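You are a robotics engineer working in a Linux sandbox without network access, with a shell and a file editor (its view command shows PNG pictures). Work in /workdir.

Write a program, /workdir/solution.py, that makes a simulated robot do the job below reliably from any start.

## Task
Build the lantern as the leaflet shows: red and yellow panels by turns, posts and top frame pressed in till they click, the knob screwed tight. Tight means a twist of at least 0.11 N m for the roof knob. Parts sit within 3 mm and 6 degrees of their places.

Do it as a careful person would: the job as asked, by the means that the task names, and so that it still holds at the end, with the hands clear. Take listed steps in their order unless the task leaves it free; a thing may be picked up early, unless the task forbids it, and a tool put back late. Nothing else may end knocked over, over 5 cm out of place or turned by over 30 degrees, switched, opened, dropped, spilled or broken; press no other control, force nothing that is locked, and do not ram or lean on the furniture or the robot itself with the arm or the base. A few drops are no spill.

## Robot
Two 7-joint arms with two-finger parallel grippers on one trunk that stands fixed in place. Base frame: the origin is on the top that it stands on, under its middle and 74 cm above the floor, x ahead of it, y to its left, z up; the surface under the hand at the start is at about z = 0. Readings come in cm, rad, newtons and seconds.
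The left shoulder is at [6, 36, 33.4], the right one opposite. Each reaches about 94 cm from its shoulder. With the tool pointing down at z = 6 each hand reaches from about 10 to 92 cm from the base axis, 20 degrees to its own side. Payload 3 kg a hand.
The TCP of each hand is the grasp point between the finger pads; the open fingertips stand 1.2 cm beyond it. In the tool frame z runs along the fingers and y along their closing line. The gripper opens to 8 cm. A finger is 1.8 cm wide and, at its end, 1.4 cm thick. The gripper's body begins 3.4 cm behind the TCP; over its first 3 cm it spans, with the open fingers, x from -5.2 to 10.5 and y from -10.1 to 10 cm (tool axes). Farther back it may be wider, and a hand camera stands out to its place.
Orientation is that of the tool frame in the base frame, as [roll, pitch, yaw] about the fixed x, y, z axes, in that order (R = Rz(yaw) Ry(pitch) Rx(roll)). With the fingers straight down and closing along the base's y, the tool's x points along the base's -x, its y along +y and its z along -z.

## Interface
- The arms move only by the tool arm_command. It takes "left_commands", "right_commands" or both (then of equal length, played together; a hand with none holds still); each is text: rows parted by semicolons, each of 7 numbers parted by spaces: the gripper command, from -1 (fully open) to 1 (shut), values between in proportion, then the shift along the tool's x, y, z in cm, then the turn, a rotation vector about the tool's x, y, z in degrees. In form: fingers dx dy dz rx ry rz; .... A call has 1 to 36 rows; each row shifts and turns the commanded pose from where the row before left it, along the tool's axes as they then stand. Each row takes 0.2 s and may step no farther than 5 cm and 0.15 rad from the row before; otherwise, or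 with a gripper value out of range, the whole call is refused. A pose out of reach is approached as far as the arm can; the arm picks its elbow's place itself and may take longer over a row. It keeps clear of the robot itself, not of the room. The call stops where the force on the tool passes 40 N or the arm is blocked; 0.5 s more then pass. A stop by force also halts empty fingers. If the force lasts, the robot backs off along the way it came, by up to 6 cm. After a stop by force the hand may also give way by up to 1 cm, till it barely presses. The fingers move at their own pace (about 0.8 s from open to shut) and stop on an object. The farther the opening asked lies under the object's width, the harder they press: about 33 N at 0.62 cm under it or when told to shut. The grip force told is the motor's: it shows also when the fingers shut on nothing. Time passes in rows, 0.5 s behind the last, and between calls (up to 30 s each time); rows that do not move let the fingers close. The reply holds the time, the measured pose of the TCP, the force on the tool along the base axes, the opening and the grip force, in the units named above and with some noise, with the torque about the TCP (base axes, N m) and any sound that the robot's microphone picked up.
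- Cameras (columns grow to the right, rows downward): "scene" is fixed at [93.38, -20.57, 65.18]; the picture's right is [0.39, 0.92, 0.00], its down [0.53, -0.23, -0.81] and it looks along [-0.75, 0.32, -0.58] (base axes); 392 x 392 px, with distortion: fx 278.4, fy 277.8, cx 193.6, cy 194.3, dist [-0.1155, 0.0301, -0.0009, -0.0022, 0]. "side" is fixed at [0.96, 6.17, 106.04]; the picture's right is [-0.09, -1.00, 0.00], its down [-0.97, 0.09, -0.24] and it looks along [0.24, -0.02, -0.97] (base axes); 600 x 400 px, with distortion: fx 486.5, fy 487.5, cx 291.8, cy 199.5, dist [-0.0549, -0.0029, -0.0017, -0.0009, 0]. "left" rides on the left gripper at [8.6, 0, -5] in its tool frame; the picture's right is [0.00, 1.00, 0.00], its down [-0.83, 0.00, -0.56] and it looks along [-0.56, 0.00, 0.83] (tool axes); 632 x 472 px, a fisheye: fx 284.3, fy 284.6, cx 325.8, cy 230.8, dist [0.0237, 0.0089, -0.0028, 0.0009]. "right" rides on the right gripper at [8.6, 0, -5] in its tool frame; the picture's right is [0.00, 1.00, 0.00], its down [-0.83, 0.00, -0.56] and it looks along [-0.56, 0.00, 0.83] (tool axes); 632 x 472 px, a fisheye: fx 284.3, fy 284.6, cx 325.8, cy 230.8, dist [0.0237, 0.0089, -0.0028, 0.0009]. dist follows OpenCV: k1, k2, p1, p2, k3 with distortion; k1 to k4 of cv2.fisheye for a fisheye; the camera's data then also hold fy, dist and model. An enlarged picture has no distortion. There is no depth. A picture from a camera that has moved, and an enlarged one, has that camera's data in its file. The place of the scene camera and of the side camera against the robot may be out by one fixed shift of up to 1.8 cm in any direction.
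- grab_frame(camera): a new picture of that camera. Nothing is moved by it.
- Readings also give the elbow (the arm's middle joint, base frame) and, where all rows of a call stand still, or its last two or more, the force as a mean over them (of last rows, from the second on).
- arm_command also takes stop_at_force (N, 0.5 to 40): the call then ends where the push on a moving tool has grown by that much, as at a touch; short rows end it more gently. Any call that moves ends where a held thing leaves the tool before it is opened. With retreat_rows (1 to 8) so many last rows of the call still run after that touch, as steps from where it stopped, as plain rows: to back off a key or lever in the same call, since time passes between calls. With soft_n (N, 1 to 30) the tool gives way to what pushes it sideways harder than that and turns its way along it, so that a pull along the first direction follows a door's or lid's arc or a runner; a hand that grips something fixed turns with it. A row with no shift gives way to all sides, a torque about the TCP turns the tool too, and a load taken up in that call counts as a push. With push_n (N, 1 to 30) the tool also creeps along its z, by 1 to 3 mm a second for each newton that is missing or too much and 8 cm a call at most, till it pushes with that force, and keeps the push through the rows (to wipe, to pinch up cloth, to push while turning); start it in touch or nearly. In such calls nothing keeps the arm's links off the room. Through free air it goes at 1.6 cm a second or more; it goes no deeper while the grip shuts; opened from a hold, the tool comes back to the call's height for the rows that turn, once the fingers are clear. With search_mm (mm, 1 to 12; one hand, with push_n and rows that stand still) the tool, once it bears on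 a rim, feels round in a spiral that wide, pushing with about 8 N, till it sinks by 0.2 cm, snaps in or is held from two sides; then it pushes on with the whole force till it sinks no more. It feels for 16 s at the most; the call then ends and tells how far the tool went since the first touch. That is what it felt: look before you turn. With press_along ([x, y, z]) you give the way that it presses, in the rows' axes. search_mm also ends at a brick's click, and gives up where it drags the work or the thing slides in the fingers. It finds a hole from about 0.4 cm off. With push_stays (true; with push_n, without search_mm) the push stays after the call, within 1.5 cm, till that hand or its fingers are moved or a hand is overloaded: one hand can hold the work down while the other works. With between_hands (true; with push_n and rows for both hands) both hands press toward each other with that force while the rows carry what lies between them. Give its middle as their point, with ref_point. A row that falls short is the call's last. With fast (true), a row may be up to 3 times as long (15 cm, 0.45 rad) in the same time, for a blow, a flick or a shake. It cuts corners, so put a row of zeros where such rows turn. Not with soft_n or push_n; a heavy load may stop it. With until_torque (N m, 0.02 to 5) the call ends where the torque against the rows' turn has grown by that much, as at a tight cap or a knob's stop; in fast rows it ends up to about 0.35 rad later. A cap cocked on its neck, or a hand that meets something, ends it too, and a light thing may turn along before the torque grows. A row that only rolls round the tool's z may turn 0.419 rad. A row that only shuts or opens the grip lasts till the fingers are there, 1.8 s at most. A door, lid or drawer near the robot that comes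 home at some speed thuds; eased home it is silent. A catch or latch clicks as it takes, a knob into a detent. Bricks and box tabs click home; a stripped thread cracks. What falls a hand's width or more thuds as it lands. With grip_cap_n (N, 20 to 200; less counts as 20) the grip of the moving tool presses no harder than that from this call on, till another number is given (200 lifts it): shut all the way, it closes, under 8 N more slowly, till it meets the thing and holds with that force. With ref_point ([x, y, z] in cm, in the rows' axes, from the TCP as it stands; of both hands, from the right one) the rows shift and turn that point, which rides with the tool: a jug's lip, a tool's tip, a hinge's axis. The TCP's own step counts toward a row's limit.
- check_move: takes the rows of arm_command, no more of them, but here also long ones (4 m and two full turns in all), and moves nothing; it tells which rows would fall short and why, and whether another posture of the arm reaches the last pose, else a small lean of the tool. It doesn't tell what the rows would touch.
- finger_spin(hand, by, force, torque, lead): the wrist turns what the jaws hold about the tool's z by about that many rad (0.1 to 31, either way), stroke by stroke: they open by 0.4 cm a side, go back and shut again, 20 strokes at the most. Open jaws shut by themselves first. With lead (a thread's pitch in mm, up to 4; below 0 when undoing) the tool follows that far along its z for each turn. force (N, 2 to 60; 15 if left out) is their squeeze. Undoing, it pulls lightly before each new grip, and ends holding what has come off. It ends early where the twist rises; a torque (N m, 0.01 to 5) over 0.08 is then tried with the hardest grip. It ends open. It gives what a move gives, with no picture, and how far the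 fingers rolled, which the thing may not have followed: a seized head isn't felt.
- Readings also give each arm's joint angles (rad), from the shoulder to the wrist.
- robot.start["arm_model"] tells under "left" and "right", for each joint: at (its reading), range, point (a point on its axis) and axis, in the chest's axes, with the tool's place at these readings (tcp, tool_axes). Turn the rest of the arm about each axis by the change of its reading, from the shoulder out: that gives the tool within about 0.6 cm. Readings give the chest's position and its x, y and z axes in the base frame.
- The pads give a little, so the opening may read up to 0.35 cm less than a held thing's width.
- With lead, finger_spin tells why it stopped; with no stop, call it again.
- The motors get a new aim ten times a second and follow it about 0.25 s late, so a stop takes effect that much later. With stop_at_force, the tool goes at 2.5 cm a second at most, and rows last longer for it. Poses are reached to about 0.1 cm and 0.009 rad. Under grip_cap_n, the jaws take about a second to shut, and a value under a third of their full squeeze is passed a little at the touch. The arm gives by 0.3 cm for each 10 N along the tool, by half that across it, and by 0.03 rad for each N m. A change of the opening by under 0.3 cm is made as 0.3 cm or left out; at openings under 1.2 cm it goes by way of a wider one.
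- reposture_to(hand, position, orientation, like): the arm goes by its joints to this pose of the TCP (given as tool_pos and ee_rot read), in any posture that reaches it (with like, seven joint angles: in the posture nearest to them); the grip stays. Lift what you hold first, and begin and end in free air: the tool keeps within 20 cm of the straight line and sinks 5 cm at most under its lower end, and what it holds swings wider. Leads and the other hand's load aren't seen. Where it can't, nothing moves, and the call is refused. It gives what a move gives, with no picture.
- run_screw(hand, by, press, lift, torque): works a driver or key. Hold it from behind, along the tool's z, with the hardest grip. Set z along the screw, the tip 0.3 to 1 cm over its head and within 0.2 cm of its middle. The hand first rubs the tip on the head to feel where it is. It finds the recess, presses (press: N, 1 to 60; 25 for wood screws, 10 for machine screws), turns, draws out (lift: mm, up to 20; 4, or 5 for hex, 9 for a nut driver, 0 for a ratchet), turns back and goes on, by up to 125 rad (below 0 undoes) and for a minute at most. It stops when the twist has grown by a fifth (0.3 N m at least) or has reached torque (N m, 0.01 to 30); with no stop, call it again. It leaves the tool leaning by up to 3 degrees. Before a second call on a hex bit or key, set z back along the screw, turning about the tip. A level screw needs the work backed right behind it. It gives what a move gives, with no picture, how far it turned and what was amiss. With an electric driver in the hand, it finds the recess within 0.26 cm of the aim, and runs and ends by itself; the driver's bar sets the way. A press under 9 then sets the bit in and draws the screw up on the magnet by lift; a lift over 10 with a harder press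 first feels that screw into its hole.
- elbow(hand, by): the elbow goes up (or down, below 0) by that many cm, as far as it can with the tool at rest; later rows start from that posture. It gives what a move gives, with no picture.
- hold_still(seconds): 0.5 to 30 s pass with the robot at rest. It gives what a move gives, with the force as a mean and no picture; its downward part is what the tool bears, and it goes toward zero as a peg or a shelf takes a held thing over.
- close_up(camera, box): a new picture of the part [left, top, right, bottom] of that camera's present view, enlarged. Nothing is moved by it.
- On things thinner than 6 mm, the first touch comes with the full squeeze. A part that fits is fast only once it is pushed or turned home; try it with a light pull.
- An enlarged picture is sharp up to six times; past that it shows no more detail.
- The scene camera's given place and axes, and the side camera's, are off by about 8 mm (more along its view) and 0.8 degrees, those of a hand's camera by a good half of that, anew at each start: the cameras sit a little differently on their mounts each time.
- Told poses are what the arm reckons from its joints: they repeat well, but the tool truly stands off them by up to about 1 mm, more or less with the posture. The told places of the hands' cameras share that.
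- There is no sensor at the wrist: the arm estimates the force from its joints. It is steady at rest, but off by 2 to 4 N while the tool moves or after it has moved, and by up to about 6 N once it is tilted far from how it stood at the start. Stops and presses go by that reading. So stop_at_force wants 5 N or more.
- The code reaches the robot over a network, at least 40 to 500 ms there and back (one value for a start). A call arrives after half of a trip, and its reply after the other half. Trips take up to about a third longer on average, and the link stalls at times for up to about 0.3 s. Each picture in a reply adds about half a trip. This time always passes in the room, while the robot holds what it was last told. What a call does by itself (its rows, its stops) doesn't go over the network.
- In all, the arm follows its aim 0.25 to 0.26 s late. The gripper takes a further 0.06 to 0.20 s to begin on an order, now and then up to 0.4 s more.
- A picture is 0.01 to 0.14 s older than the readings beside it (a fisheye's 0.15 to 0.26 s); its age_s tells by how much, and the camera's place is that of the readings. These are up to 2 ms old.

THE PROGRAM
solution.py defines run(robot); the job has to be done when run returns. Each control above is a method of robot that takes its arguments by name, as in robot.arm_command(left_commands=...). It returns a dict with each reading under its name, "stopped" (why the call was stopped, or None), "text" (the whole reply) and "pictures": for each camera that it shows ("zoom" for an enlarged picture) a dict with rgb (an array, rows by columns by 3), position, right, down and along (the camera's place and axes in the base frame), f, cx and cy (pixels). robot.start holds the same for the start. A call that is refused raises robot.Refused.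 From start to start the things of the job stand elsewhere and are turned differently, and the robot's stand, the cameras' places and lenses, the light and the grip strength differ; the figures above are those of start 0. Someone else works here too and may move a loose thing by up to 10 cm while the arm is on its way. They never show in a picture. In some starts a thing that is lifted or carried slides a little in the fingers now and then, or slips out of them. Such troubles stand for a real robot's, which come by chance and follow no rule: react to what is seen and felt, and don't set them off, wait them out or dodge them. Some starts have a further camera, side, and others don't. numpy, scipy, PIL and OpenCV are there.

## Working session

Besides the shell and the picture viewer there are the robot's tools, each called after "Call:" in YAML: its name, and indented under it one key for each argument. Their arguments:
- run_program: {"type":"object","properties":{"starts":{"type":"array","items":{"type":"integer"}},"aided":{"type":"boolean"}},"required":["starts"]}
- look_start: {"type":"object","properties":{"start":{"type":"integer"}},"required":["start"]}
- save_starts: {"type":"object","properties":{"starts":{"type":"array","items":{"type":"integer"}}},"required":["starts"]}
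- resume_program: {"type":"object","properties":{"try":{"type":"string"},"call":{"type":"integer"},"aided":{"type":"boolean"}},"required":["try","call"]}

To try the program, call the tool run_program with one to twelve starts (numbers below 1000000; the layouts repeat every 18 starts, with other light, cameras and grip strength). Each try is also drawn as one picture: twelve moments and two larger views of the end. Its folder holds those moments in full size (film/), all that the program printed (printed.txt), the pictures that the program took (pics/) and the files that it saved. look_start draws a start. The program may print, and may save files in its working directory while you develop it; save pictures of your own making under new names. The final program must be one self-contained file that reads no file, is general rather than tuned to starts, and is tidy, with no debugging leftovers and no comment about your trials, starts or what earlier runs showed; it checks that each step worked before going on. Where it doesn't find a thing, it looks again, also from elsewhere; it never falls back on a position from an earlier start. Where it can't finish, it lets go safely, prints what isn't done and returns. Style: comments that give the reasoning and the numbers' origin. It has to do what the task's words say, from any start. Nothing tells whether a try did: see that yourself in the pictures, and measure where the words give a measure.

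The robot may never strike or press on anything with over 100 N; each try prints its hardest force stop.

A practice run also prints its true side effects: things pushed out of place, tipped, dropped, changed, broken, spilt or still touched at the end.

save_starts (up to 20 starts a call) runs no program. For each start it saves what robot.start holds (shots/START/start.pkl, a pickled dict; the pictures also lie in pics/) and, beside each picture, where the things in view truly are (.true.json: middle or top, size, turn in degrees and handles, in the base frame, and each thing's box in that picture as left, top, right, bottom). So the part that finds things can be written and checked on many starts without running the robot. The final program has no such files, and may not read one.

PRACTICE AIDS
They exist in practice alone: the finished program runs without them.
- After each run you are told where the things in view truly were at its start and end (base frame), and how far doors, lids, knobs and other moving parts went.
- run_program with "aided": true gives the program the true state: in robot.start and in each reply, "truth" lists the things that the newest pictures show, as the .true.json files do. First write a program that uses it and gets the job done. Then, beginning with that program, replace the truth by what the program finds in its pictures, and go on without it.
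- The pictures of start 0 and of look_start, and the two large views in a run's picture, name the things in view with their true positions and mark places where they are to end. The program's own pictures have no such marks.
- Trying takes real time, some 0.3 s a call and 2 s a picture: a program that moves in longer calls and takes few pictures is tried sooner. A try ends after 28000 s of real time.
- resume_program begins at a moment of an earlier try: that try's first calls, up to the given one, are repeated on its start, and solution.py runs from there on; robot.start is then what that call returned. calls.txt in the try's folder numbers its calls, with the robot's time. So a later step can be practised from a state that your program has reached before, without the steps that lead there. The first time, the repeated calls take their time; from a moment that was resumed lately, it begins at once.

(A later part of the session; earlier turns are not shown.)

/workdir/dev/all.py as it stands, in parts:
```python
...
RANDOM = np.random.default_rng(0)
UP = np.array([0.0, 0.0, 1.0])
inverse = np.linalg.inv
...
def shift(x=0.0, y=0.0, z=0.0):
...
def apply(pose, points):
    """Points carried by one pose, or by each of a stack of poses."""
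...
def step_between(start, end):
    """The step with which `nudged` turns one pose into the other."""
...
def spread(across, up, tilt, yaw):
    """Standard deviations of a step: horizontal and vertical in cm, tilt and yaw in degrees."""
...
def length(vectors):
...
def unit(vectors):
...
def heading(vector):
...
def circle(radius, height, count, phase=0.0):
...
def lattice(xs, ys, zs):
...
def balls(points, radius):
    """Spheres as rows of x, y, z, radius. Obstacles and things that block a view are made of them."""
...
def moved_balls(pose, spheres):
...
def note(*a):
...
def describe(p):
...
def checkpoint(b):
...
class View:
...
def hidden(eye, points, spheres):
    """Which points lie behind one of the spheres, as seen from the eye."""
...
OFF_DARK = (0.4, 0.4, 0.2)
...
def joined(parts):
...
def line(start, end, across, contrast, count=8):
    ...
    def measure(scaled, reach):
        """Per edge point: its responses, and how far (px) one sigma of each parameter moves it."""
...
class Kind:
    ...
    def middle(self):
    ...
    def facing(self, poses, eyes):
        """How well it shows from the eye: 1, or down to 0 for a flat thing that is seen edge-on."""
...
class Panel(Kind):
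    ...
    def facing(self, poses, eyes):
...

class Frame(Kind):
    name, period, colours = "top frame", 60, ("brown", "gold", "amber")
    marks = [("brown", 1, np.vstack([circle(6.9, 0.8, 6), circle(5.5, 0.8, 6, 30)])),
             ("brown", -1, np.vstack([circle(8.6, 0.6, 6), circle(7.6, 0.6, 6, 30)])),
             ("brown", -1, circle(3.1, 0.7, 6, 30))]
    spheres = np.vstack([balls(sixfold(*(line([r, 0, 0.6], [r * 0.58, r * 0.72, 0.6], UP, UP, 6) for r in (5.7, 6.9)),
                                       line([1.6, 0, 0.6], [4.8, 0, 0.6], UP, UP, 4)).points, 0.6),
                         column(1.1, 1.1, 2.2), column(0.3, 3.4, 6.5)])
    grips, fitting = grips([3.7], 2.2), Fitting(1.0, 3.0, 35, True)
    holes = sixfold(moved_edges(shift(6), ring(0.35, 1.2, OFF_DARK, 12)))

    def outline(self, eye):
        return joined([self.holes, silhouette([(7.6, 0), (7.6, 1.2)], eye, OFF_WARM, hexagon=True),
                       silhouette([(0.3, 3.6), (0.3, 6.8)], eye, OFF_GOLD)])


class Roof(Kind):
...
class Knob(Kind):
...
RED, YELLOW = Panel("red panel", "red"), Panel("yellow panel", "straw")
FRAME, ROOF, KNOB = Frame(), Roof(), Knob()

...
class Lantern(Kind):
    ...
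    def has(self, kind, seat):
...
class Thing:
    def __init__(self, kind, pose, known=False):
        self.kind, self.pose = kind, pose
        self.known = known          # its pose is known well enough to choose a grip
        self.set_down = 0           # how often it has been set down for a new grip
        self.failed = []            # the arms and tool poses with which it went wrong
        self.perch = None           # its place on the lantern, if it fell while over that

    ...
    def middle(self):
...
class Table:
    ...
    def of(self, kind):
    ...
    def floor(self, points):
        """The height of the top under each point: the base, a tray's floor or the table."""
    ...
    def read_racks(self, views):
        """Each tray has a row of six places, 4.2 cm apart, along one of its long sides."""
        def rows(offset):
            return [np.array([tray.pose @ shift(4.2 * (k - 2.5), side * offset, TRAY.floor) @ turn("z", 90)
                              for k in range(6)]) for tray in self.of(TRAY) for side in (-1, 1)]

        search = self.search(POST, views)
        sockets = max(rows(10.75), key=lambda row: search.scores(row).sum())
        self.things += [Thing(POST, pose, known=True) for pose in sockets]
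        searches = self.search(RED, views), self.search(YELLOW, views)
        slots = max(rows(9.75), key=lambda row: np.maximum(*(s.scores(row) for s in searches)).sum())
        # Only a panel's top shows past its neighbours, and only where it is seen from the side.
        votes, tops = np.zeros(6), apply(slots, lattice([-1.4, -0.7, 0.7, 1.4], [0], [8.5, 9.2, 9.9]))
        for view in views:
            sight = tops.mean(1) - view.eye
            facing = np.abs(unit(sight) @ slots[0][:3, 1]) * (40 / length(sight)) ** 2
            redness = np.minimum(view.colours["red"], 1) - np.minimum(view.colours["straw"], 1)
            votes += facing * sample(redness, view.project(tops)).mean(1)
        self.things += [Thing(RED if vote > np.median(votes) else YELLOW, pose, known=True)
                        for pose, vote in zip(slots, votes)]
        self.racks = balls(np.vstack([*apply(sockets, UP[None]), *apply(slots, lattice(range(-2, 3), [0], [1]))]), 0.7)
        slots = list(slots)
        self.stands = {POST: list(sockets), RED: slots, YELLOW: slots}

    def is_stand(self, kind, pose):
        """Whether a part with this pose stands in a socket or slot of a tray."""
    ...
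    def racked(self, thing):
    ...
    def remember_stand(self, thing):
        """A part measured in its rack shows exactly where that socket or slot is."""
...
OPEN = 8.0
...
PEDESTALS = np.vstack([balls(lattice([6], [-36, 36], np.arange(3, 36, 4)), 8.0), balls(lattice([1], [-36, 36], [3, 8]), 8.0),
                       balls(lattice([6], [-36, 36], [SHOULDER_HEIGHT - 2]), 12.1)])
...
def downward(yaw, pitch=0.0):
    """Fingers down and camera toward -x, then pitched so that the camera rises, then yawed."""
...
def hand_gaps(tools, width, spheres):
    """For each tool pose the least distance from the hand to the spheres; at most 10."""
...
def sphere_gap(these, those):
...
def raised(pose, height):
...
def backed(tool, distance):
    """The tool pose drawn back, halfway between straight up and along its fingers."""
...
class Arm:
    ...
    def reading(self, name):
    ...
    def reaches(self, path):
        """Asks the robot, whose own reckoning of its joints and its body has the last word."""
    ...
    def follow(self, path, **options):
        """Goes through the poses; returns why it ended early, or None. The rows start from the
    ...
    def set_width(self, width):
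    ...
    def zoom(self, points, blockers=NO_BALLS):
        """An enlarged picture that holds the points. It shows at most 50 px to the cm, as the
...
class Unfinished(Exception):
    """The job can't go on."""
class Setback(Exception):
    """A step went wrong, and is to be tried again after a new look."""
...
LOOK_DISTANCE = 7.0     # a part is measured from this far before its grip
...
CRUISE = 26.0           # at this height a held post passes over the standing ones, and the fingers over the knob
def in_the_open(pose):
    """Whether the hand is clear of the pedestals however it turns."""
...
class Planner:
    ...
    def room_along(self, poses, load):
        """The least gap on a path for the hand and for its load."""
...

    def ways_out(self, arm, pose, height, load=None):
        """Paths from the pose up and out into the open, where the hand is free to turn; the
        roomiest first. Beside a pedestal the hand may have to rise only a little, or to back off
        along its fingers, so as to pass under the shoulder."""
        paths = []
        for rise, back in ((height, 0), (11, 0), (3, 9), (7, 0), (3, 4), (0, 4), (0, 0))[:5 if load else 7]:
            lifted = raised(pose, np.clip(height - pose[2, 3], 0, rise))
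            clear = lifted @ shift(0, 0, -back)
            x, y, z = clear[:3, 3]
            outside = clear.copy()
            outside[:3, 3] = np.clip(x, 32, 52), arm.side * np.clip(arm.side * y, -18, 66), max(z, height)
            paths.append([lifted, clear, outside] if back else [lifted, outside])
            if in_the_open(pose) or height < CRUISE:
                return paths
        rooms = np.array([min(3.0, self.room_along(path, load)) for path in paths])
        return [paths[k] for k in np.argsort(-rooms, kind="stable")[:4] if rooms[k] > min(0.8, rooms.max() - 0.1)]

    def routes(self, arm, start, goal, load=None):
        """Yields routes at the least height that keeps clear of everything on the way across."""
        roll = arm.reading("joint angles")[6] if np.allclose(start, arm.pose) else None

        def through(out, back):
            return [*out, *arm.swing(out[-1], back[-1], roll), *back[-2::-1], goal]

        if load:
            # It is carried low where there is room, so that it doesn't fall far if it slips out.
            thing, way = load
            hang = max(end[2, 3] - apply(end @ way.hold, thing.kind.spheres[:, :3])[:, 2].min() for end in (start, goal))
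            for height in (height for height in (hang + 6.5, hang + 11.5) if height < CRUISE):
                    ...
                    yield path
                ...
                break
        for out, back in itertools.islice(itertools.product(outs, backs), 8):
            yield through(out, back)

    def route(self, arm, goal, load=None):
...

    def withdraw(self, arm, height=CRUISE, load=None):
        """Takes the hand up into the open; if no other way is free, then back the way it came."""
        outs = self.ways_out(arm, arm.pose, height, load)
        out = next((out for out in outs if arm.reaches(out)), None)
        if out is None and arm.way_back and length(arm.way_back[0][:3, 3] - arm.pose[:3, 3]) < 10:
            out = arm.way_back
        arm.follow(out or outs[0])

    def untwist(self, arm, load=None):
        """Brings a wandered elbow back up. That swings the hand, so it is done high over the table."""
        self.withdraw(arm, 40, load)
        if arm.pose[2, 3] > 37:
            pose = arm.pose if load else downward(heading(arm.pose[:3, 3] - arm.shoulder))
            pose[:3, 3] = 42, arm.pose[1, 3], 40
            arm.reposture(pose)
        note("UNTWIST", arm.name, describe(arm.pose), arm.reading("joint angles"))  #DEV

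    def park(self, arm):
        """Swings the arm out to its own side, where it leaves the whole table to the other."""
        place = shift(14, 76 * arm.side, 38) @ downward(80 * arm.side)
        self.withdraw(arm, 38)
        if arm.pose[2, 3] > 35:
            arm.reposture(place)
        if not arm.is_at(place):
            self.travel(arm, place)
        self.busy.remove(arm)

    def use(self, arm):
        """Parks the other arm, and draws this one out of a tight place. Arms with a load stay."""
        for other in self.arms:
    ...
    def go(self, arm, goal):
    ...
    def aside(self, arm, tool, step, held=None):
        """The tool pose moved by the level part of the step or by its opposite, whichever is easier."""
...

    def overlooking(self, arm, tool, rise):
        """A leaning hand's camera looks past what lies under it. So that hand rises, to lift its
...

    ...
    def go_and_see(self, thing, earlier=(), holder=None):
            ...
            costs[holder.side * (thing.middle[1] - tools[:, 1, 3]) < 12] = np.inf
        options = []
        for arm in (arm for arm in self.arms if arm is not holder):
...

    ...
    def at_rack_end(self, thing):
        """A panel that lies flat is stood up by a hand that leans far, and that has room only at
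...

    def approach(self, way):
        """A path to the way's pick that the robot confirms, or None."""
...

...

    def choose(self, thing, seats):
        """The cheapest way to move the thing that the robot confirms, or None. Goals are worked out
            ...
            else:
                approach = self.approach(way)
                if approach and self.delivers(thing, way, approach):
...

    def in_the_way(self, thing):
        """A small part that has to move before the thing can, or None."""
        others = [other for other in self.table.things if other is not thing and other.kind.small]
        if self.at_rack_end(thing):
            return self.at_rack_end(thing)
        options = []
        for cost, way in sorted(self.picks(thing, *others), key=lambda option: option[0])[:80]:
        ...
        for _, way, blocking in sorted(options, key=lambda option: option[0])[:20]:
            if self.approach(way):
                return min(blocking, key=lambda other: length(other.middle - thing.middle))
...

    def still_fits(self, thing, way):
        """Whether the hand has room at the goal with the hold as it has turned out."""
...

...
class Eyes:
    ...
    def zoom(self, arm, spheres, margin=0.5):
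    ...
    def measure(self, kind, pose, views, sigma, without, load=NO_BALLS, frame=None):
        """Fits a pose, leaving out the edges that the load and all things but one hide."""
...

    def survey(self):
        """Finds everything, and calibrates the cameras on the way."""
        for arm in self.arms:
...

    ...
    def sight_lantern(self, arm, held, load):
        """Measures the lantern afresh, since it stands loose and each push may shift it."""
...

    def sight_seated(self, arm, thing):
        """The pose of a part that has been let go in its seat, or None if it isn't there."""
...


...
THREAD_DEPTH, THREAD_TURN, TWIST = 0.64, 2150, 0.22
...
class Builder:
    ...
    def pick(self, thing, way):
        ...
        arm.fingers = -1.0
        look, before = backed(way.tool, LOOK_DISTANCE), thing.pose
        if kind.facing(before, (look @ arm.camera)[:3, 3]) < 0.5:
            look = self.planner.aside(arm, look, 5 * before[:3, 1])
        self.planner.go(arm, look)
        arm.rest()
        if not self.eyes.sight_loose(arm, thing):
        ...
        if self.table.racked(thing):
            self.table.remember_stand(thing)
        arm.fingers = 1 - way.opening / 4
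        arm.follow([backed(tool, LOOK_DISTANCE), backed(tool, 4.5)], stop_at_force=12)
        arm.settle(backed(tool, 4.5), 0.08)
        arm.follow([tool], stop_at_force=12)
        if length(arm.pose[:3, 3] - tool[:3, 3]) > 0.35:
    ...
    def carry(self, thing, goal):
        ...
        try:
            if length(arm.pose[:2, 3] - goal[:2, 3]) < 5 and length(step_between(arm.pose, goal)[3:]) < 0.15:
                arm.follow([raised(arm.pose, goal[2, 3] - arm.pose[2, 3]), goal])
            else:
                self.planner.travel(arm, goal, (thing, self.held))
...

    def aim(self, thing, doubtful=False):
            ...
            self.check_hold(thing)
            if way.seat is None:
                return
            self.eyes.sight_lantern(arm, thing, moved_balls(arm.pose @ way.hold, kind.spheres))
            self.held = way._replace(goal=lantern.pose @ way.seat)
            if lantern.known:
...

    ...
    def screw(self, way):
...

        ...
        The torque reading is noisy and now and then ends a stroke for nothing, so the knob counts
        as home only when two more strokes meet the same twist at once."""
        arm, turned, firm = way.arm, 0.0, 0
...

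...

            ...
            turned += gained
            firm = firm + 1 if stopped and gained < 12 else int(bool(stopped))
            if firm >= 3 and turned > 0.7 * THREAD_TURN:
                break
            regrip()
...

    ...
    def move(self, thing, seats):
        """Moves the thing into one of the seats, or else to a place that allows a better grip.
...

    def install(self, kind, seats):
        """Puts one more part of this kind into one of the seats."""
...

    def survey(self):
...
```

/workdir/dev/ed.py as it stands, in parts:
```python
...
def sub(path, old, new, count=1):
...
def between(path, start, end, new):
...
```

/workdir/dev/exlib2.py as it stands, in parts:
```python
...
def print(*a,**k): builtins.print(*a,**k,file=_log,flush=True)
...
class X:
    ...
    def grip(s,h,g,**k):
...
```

View /workdir/view/a.png

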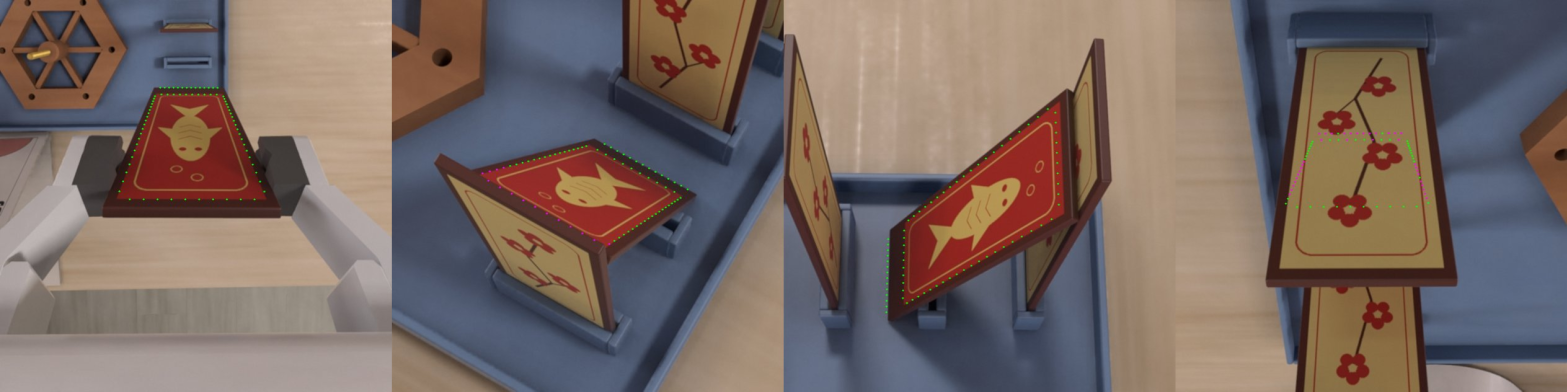

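```bash
cd /workdir; cat dev/ed.py; cat > /tmp/e1.py <<'E'
exec(open("dev/ed.py").read())
# --- slot kind
sub(K,'''class Frame(Kind):''','''class Slot(Kind):
    """An empty place in the panels' rack, in the frame of a panel that stands in it."""
    name = "slot"
    spheres = balls(lattice(range(-2, 3), [0], [1]), 0.7)

    def outline(self, eye):
        return joined([line([-2.1, y, 1.6], [2.1, y, 1.6], [0, y, 0], OFF_DARK, 10) for y in (-0.2, 0.2)]
                      + [line([x, -0.1, 1.6], [x, 0.1, 1.6], [x, 0, 0], OFF_DARK, 4) for x in (-2.3, 2.3)]
                      + [line([x, -0.4, 1.6], [x, 0.4, 1.6], [-x, 0, 0], OFF_DARK, 4) for x in (-2.6, 2.6)])


class Frame(Kind):''')
sub(K,'''FRAME, ROOF, KNOB = Frame(), Roof(), Knob()''','''SLOT, FRAME, ROOF, KNOB = Slot(), Frame(), Roof(), Knob()''')
sub(F,'''*apply(slots, lattice(range(-2, 3), [0], [1]))]), 0.7)''','''*apply(slots, SLOT.spheres[:, :3])]), 0.7)''')
sub(F,'''        self.failed = []            # the arms''','''        self.stuck = 0              # how often no grip could move it
        self.failed = []            # the arms''')
sub(J,'''    def sight_seated(self, arm, thing):''','''    def sight_slot(self, arm, held, stand, load):
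        """A slot leaves 0.05 cm to each side, less than an arm is off from one posture to another.
        So it is measured from where the arm is now, unless its neighbours hide it."""
        view = self.zoom(arm, moved_balls(stand, SLOT.spheres))
        pose, fit = self.measure(SLOT, stand, [view], spread(0.15, 0.02, 0.1, 0.7), held, load)
        return pose if fit.share > 0.65 and fit.count > 15 else stand

    def sight_seated(self, arm, thing):''')
sub(J,'''            if way.seat is None:
                return
            self.eyes.sight_lantern(arm, thing, moved_balls(arm.pose @ way.hold, kind.spheres))
''','''            load = moved_balls(arm.pose @ way.hold, kind.spheres)
            if way.seat is None:
                if isinstance(kind, Panel) and self.table.is_stand(kind, way.goal):
                    self.held = way._replace(goal=self.eyes.sight_slot(arm, thing, way.goal, load))
                return
            self.eyes.sight_lantern(arm, thing, load)
''')
# --- look pose, trap check
sub(J,'''        look, before = backed(way.tool, LOOK_DISTANCE), thing.pose
        if kind.facing(before, (look @ arm.camera)[:3, 3]) < 0.5:
            look = self.planner.aside(arm, look, 5 * before[:3, 1])
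        self.planner.go(arm, look)
''','''        before = thing.pose
        self.planner.go(arm, self.planner.lookout(thing, way))
''')
sub(J,'''            self.table.remember_stand(thing)
''','''            self.table.remember_stand(thing)
        if not any(arm.reaches([backed(tool, LOOK_DISTANCE), tool, *out])
                   for out in self.planner.ways_out(arm, tool, CRUISE, (thing, way))):
            raise Setback(f"in this posture the arm couldn't lift the {kind.name} out")
''')
sub(J,'''            if length(arm.pose[:2, 3] - goal[:2, 3]) < 5 and length(step_between(arm.pose, goal)[3:]) < 0.15:
                arm.follow([raised(arm.pose, goal[2, 3] - arm.pose[2, 3]), goal])
            else:''','''            step = step_between(arm.pose, goal)
            short = [raised(arm.pose, step[2]), goal]
            if length(step[:2]) < 5 and length(step[3:]) < 0.15 and arm.reaches(short):
                arm.follow(short)
            else:''')
sub(J,'''            firm = firm + 1 if stopped and gained < 12 else int(bool(stopped))
            if firm >= 3 and turned > 0.7 * THREAD_TURN:
''','''            firm = firm + 1 if stopped and gained < 22 else int(bool(stopped))
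            if firm >= (3 if turned > 0.88 * THREAD_TURN else 6):
''')
sub(J,'''        as home only when two more strokes meet the same twist at once."""''','''        as home only when two more strokes meet the same twist at once, or five if that is early."""''')
sub(J,'''        if way.seat is None:
            thing.known = self.table.racked(thing)''','''        if way.seat is None:
            thing.known = self.table.racked(thing)''')
between(J,'''    def install(self, kind, seats):''','''    def survey(self):
        for _ in range(4):''','''    def drag(self, thing):
        """Draws a fallen part toward the open, with the shut fingertips on it. Returns False if
        there is no way to do that."""
        plan = thing.pose[2, 2] < 0.97 and self.planner.choose_drag(thing)
        if not plan:
            return False
        arm, tool, step = plan
        try:
            arm.fingers = -1.0
            self.planner.go(arm, backed(tool, LOOK_DISTANCE))
            arm.set_width(0)
            if not arm.follow([raised(tool, 2)], stop_at_force=6):
                arm.follow([raised(tool, -1.5)], stop_at_force=5)
            note(" drag touch", describe(arm.pose), step_between(tool, arm.pose)[:3], arm.reading("contact_force"))  #DEV
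            start = arm.pose
            arm.follow([shift(*step) @ start], push_n=5, press_along=[float(v) for v in -start[2, :3]], stop_at_force=12)
            note(" dragged", describe(arm.pose), step_between(start, arm.pose)[:3], arm.reading("contact_force"), arm.link.readings["text"][:200])  #DEV
            thing.pose = shift(*(arm.pose - start)[:2, 3]) @ thing.pose
            arm.follow([raised(arm.pose, 2), backed(raised(arm.pose, 2), LOOK_DISTANCE - 2)])
        except Setback as setback:
            print(f"Trying again: {setback}.")
        arm.fingers, thing.known = -1.0, False
        return True

    def make_room(self, thing):
        """For a part that no grip can move: drags it out or, every third time, clears away what is in its way."""
        occupant = self.planner.at_rack_end(thing)
        if occupant and self.move(occupant, []):
            return
        thing.stuck += 1
        if thing.stuck % 3 and self.drag(thing):
            return
        for _ in range(2):      # what is in its way may be hemmed in too
            thing = self.planner.in_the_way(thing)
            note("in the way", thing and thing.kind.name, thing and describe(thing.pose))  #DEV
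            if thing is None or self.move(thing, []) or self.drag(thing):
                return

    def install(self, kind, seats):
        """Puts one more part of this kind into one of the seats."""
        free = [seat for seat in seats if not self.table.lantern.kind.has(kind, seat)]
        for _ in range(20):
            # Taking the farthest first frees the racks' far places for those that need a new grip.
            thing = max(self.table.of(kind), key=lambda t: (not self.table.racked(t) or t.set_down > 0, t.pose[0, 3]))
            note("=====", kind.name, describe(thing.pose), self.link.readings["clock"], "call", self.link.count); checkpoint(self)  #DEV
            if not self.move(thing, free):
                self.make_room(thing)
            if thing not in self.table.things:
                return
        raise Unfinished(f"the {kind.name} couldn't be put in")

''')
# --- planner
between(P,'''    def ways_out(self, arm, pose, height, load=None):''','''    def routes(self''','''    def ways_out(self, arm, pose, height, load=None):
        """Paths from the pose up and out into the open, where the hand is free to turn; the
        roomiest first. Beside a pedestal the hand may have to rise only a little, or to back off
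        along its fingers, so as to pass under the shoulder. And a wrist that rises past its own
        shoulder folds the elbow up to its stop, unless the flange keeps 33 cm from it."""
        paths, flange = [], -20.7 * pose[:3, 2]
        for rise, back in ((height, 0), (11, 0), (3, 9), (7, 0), (3, 0), (3, 4), (0, 4), (0, 0))[:6 if load else 8]:
            lifted = raised(pose, np.clip(height - pose[2, 3], 0, rise))
            clear = lifted @ shift(0, 0, -back)
            x, y, z = clear[:3, 3]
            y = arm.side * np.clip(arm.side * y, -18, 66)
            unfolded = arm.shoulder[0] - flange[0] + np.sqrt(max(0, 33 ** 2 - (y + flange[1] - arm.shoulder[1]) ** 2))
            outside = clear.copy()
            outside[:3, 3] = min(52, max(x, 32, unfolded * (height >= CRUISE))), y, max(z, height)
            paths.append([lifted, clear, outside] if back else [lifted, outside])
            if height < CRUISE or in_the_open(pose) and x > unfolded - 3:
                return paths
        rooms = np.array([min(3.0, self.room_along(path, load)) for path in paths])
        return [paths[k] for k in np.argsort(-rooms, kind="stable")[:5] if rooms[k] > min(0.8, rooms.max() - 0.1)]

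''')
sub(P,'''        for out, back in itertools.islice(itertools.product(outs, backs), 8):
            yield through(out, back)
''','''        for i, j in sorted(np.ndindex(len(outs), len(backs)), key=sum)[:8]:
            yield through(outs[i], backs[j])
''')
between(P,'''    def withdraw(self, arm, height=CRUISE, load=None):''','''    def untwist(self''','''    def withdraw(self, arm, height=CRUISE, load=None):
        """Takes the hand up into the open; if no other way is free, then back the way it came."""
        for _ in range(4):
            outs = self.ways_out(arm, arm.pose, height, load)
            if arm.way_back and length(arm.way_back[0][:3, 3] - arm.pose[:3, 3]) < 10:
                outs.append(arm.way_back)
            out = next((out for out in outs if arm.reaches(out)), None)
            if out and not arm.follow(out) or not self.work_loose(arm, load):
                return

    def work_loose(self, arm, load):
        """For an arm that is caught between its own limits: of the short moves in all directions,
        makes the one that gains the most room from the shoulders. Returns whether there was one."""
        def freedom(path):
            points = apply(path[-1], np.outer([0, -20.7], UP))
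            return np.hypot(points[:, 0] - 6, np.abs(points[:, 1]) - 36).sum() + 0.5 * points[0, 2]

        start = arm.pose
        paths = [[raised(start, rise), shift(*step) @ raised(start, rise)] for rise in (0, 2.5)
                 for step in np.vstack([circle(size, slope * size, 8) for size in (4, 9) for slope in (-0.5, 0, 0.6)])]
        least = min(0.5, self.room_along([start, start], load) - 0.1)
        for path in sorted(paths, key=freedom, reverse=True)[:60]:
            if path[-1][2, 3] > min(start[2, 3] - 0.1, 12) and self.room_along(path, load) > least and arm.reaches(path):
                note("LOOSE", arm.name, describe(start), describe(path[-1]))  #DEV
                arm.follow(path, stop_at_force=12)
                return True
        return False

''')
sub(P,'''    def overlooking(self, arm, tool, rise):''','''    def lookout(self, thing, way):
        """Where the hand stands to measure the thing: straight before its grip, or beside that
        place if the thing is edge-on or hidden from there."""
        look = backed(way.tool, LOOK_DISTANCE)
        eye = (look @ way.arm.camera)[:3, 3]
        if thing.kind.facing(thing.pose, eye) < 0.5:
            return self.aside(way.arm, look, 5 * thing.pose[:3, 1])
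        if hidden(eye, thing.spheres[:, :3], self.table.spheres(thing) + [0, 0, 0, 0.1]).mean() > 0.8:
            return self.aside(way.arm, look, 8 * look[:3, 1])
        return look

    def overlooking(self, arm, tool, rise):''')
between(P,'''    def approach(self, way):''','''    def choose(self''','''    def approach(self, thing, way):
        """A path to the way's pick that the robot confirms, or None."""
        self.use(way.arm)
        paths = (path + [backed(way.tool, LOOK_DISTANCE), way.tool]
                 for path in self.routes(way.arm, way.arm.pose, self.lookout(thing, way)))
        return next((path for path in paths if way.arm.reaches(path)), None)

    def delivers(self, thing, way, approach):
        """Whether the robot can go on from the end of the approach to the way's goal."""
        tool = way.goal @ inverse(way.hold)
        paths = self.routes(way.arm, approach[-1], raised(tool, thing.kind.fitting.hover), (thing, way))
        return any(way.arm.reaches([*approach, *path, tool]) for path in paths)

''')
sub(P,'approach = self.approach(way)','approach = self.approach(thing, way)')
sub(P,'if self.approach(way):','if self.approach(thing, way):')
sub(P,'''        if self.at_rack_end(thing):
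            return self.at_rack_end(thing)
        options = []''','''        options = []''')
sub(P,'''    def still_fits(self''','''    def drag_steps(self, thing):
        """Level steps for a fallen part, the best first, with their costs: for what the part would
        run into, and for how hard it would be to take where it ends, however it has turned by then."""
        steps = np.vstack([circle(distance, 0, 16) for distance in (4, 7, 11, 15)])
        obstacles, along = self.obstacles(thing), heading(thing.pose[:3, 2])
        ends = (thing.middle + steps) * [1, 1, 0]
        ends[:, 2] = self.table.floor(ends) + 1.6
        tools = np.array([shift(*end) @ downward(along + swing + flip, pitch) for end in ends
                          for swing in (-25, 25) for flip in (0, 180) for pitch in (0, 45)])
        grips = np.min([self.costs(arm, tools, 5.6, obstacles) for arm in self.arms], axis=0)
        costs = np.minimum(grips.reshape(len(steps), 2, -1).min(2), 10).mean(1) + 0.15 * length(steps)
        near = np.vstack([obstacles, PEDESTALS])
        near = near[length(near[:, :3] - thing.middle) < 32]
        touch = min(0, sphere_gap(thing.spheres, near))
        for k, step in enumerate(steps):
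            gaps = [sphere_gap(thing.spheres + np.r_[part * step, 0], near)
                    for part in np.linspace(0, 1, 1 + int(length(step)))[1:]]
            costs[k] += 2 * np.maximum(0, touch - np.array(gaps)).sum() ** 0.5
        costs += thing.stuck * RANDOM.random(len(steps))        # so that what failed isn't just repeated
        return [(costs[k], steps[k]) for k in np.argsort(costs)[:10]]

    def choose_drag(self, thing):
        """The arm, the tool's pose on the thing and the step by which to drag it, or None."""
        spheres = thing.spheres[np.argsort(-thing.spheres[:, 2])]
        spheres = spheres[np.unique(np.round((spheres[:, :2] - thing.middle[:2]) / 2.5), axis=0, return_index=True)[1]]
        tools = np.array([shift(x, y, z + radius) @ downward(yaw, pitch) @ shift(-0.9 * np.sign(-pitch), 0, -1.2)
                          for x, y, z, radius in spheres for yaw in range(0, 360, 20) for pitch in (0, 25, 45, 60)])
        obstacles = self.obstacles(thing)
        free = hand_gaps(np.array([backed(tool, LOOK_DISTANCE) for tool in tools]), OPEN, obstacles) > 0.3
        tools = tools[free & (hand_gaps(shift(0, 0, 2) @ tools, 0, thing.spheres) > 0.2)]
        options, steps = [], self.drag_steps(thing)
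        for arm in self.arms:
            costs = self.costs(arm, tools, 0, obstacles)
            best = [k for k in np.argsort(costs)[:60] if np.isfinite(costs[k])]
            for cost, step in steps if best else ():
                later = np.max([self.costs(arm, shift(*part * step) @ tools[best], 0, obstacles)
                                for part in (0.25, 0.5, 0.75, 1)], axis=0)
                # Taken by its leading end, it trails behind the fingers.
                lead = (apply(tools[best], 1.2 * UP[None])[:, 0] - thing.middle) @ unit(step)
                totals = cost + 0.5 * np.maximum(costs[best], later) + 0.3 * np.abs(lead - 2)
                options += [(totals[k], arm, tools[best[k]], step) for k in np.argsort(totals)[:3]]
        for cost, arm, tool, step in sorted(options, key=lambda option: option[0])[:20]:
            self.use(arm)
            end = shift(*step) @ tool
            if np.isfinite(cost) and any(arm.reaches([*path, tool, end, backed(end, LOOK_DISTANCE)])
                                         for path in self.routes(arm, arm.pose, backed(tool, LOOK_DISTANCE))):
                note("DRAG", round(cost, 1), arm.name, describe(tool), step)  #DEV
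                return arm, tool, step
        return None

    def still_fits(self''')
E
python3 /tmp/e1.py && python3 dev/build.py && python3 - <<'E'
exec(open('/workdir/dev/cp.py').read())
for p in (-20,0,45): print(p, apply(downward(0,p),np.array([[0.9,0,1.2],[-.9,0,1.2],[8.6,0,-5]])))
E
```

```text
import re
def sub(path, old, new, count=1):
    s = open(path).read()
    assert s.count(old) >= 1, (path, old[:60])
    assert count != 1 or s.count(old) == 1, (path, old[:60], s.count(old))
    open(path, "w").write(s.replace(old, new))
def between(path, start, end, new):
    s = open(path).read()
    i = s.index(start); j = s.index(end, i) if end else len(s)
    open(path, "w").write(s[:i] + new + s[j:])
V, K, F, A, P, J = ["src/%s.py" % n for n in ("2_vision", "3_kinds", "4_finding", "5_arm", "6_planner", "7_job")]
2528 lines
-20 [[-0.435  0.    -1.435]
 [ 1.256  0.    -0.82 ]
 [-9.791  0.     1.757]]
0 [[-0.9  0.  -1.2]
 [ 0.9  0.  -1.2]
 [-8.6  0.   5. ]]
45 [[-1.485  0.    -0.212]
 [-0.212  0.    -1.485]
 [-2.546  0.     9.617]]
```

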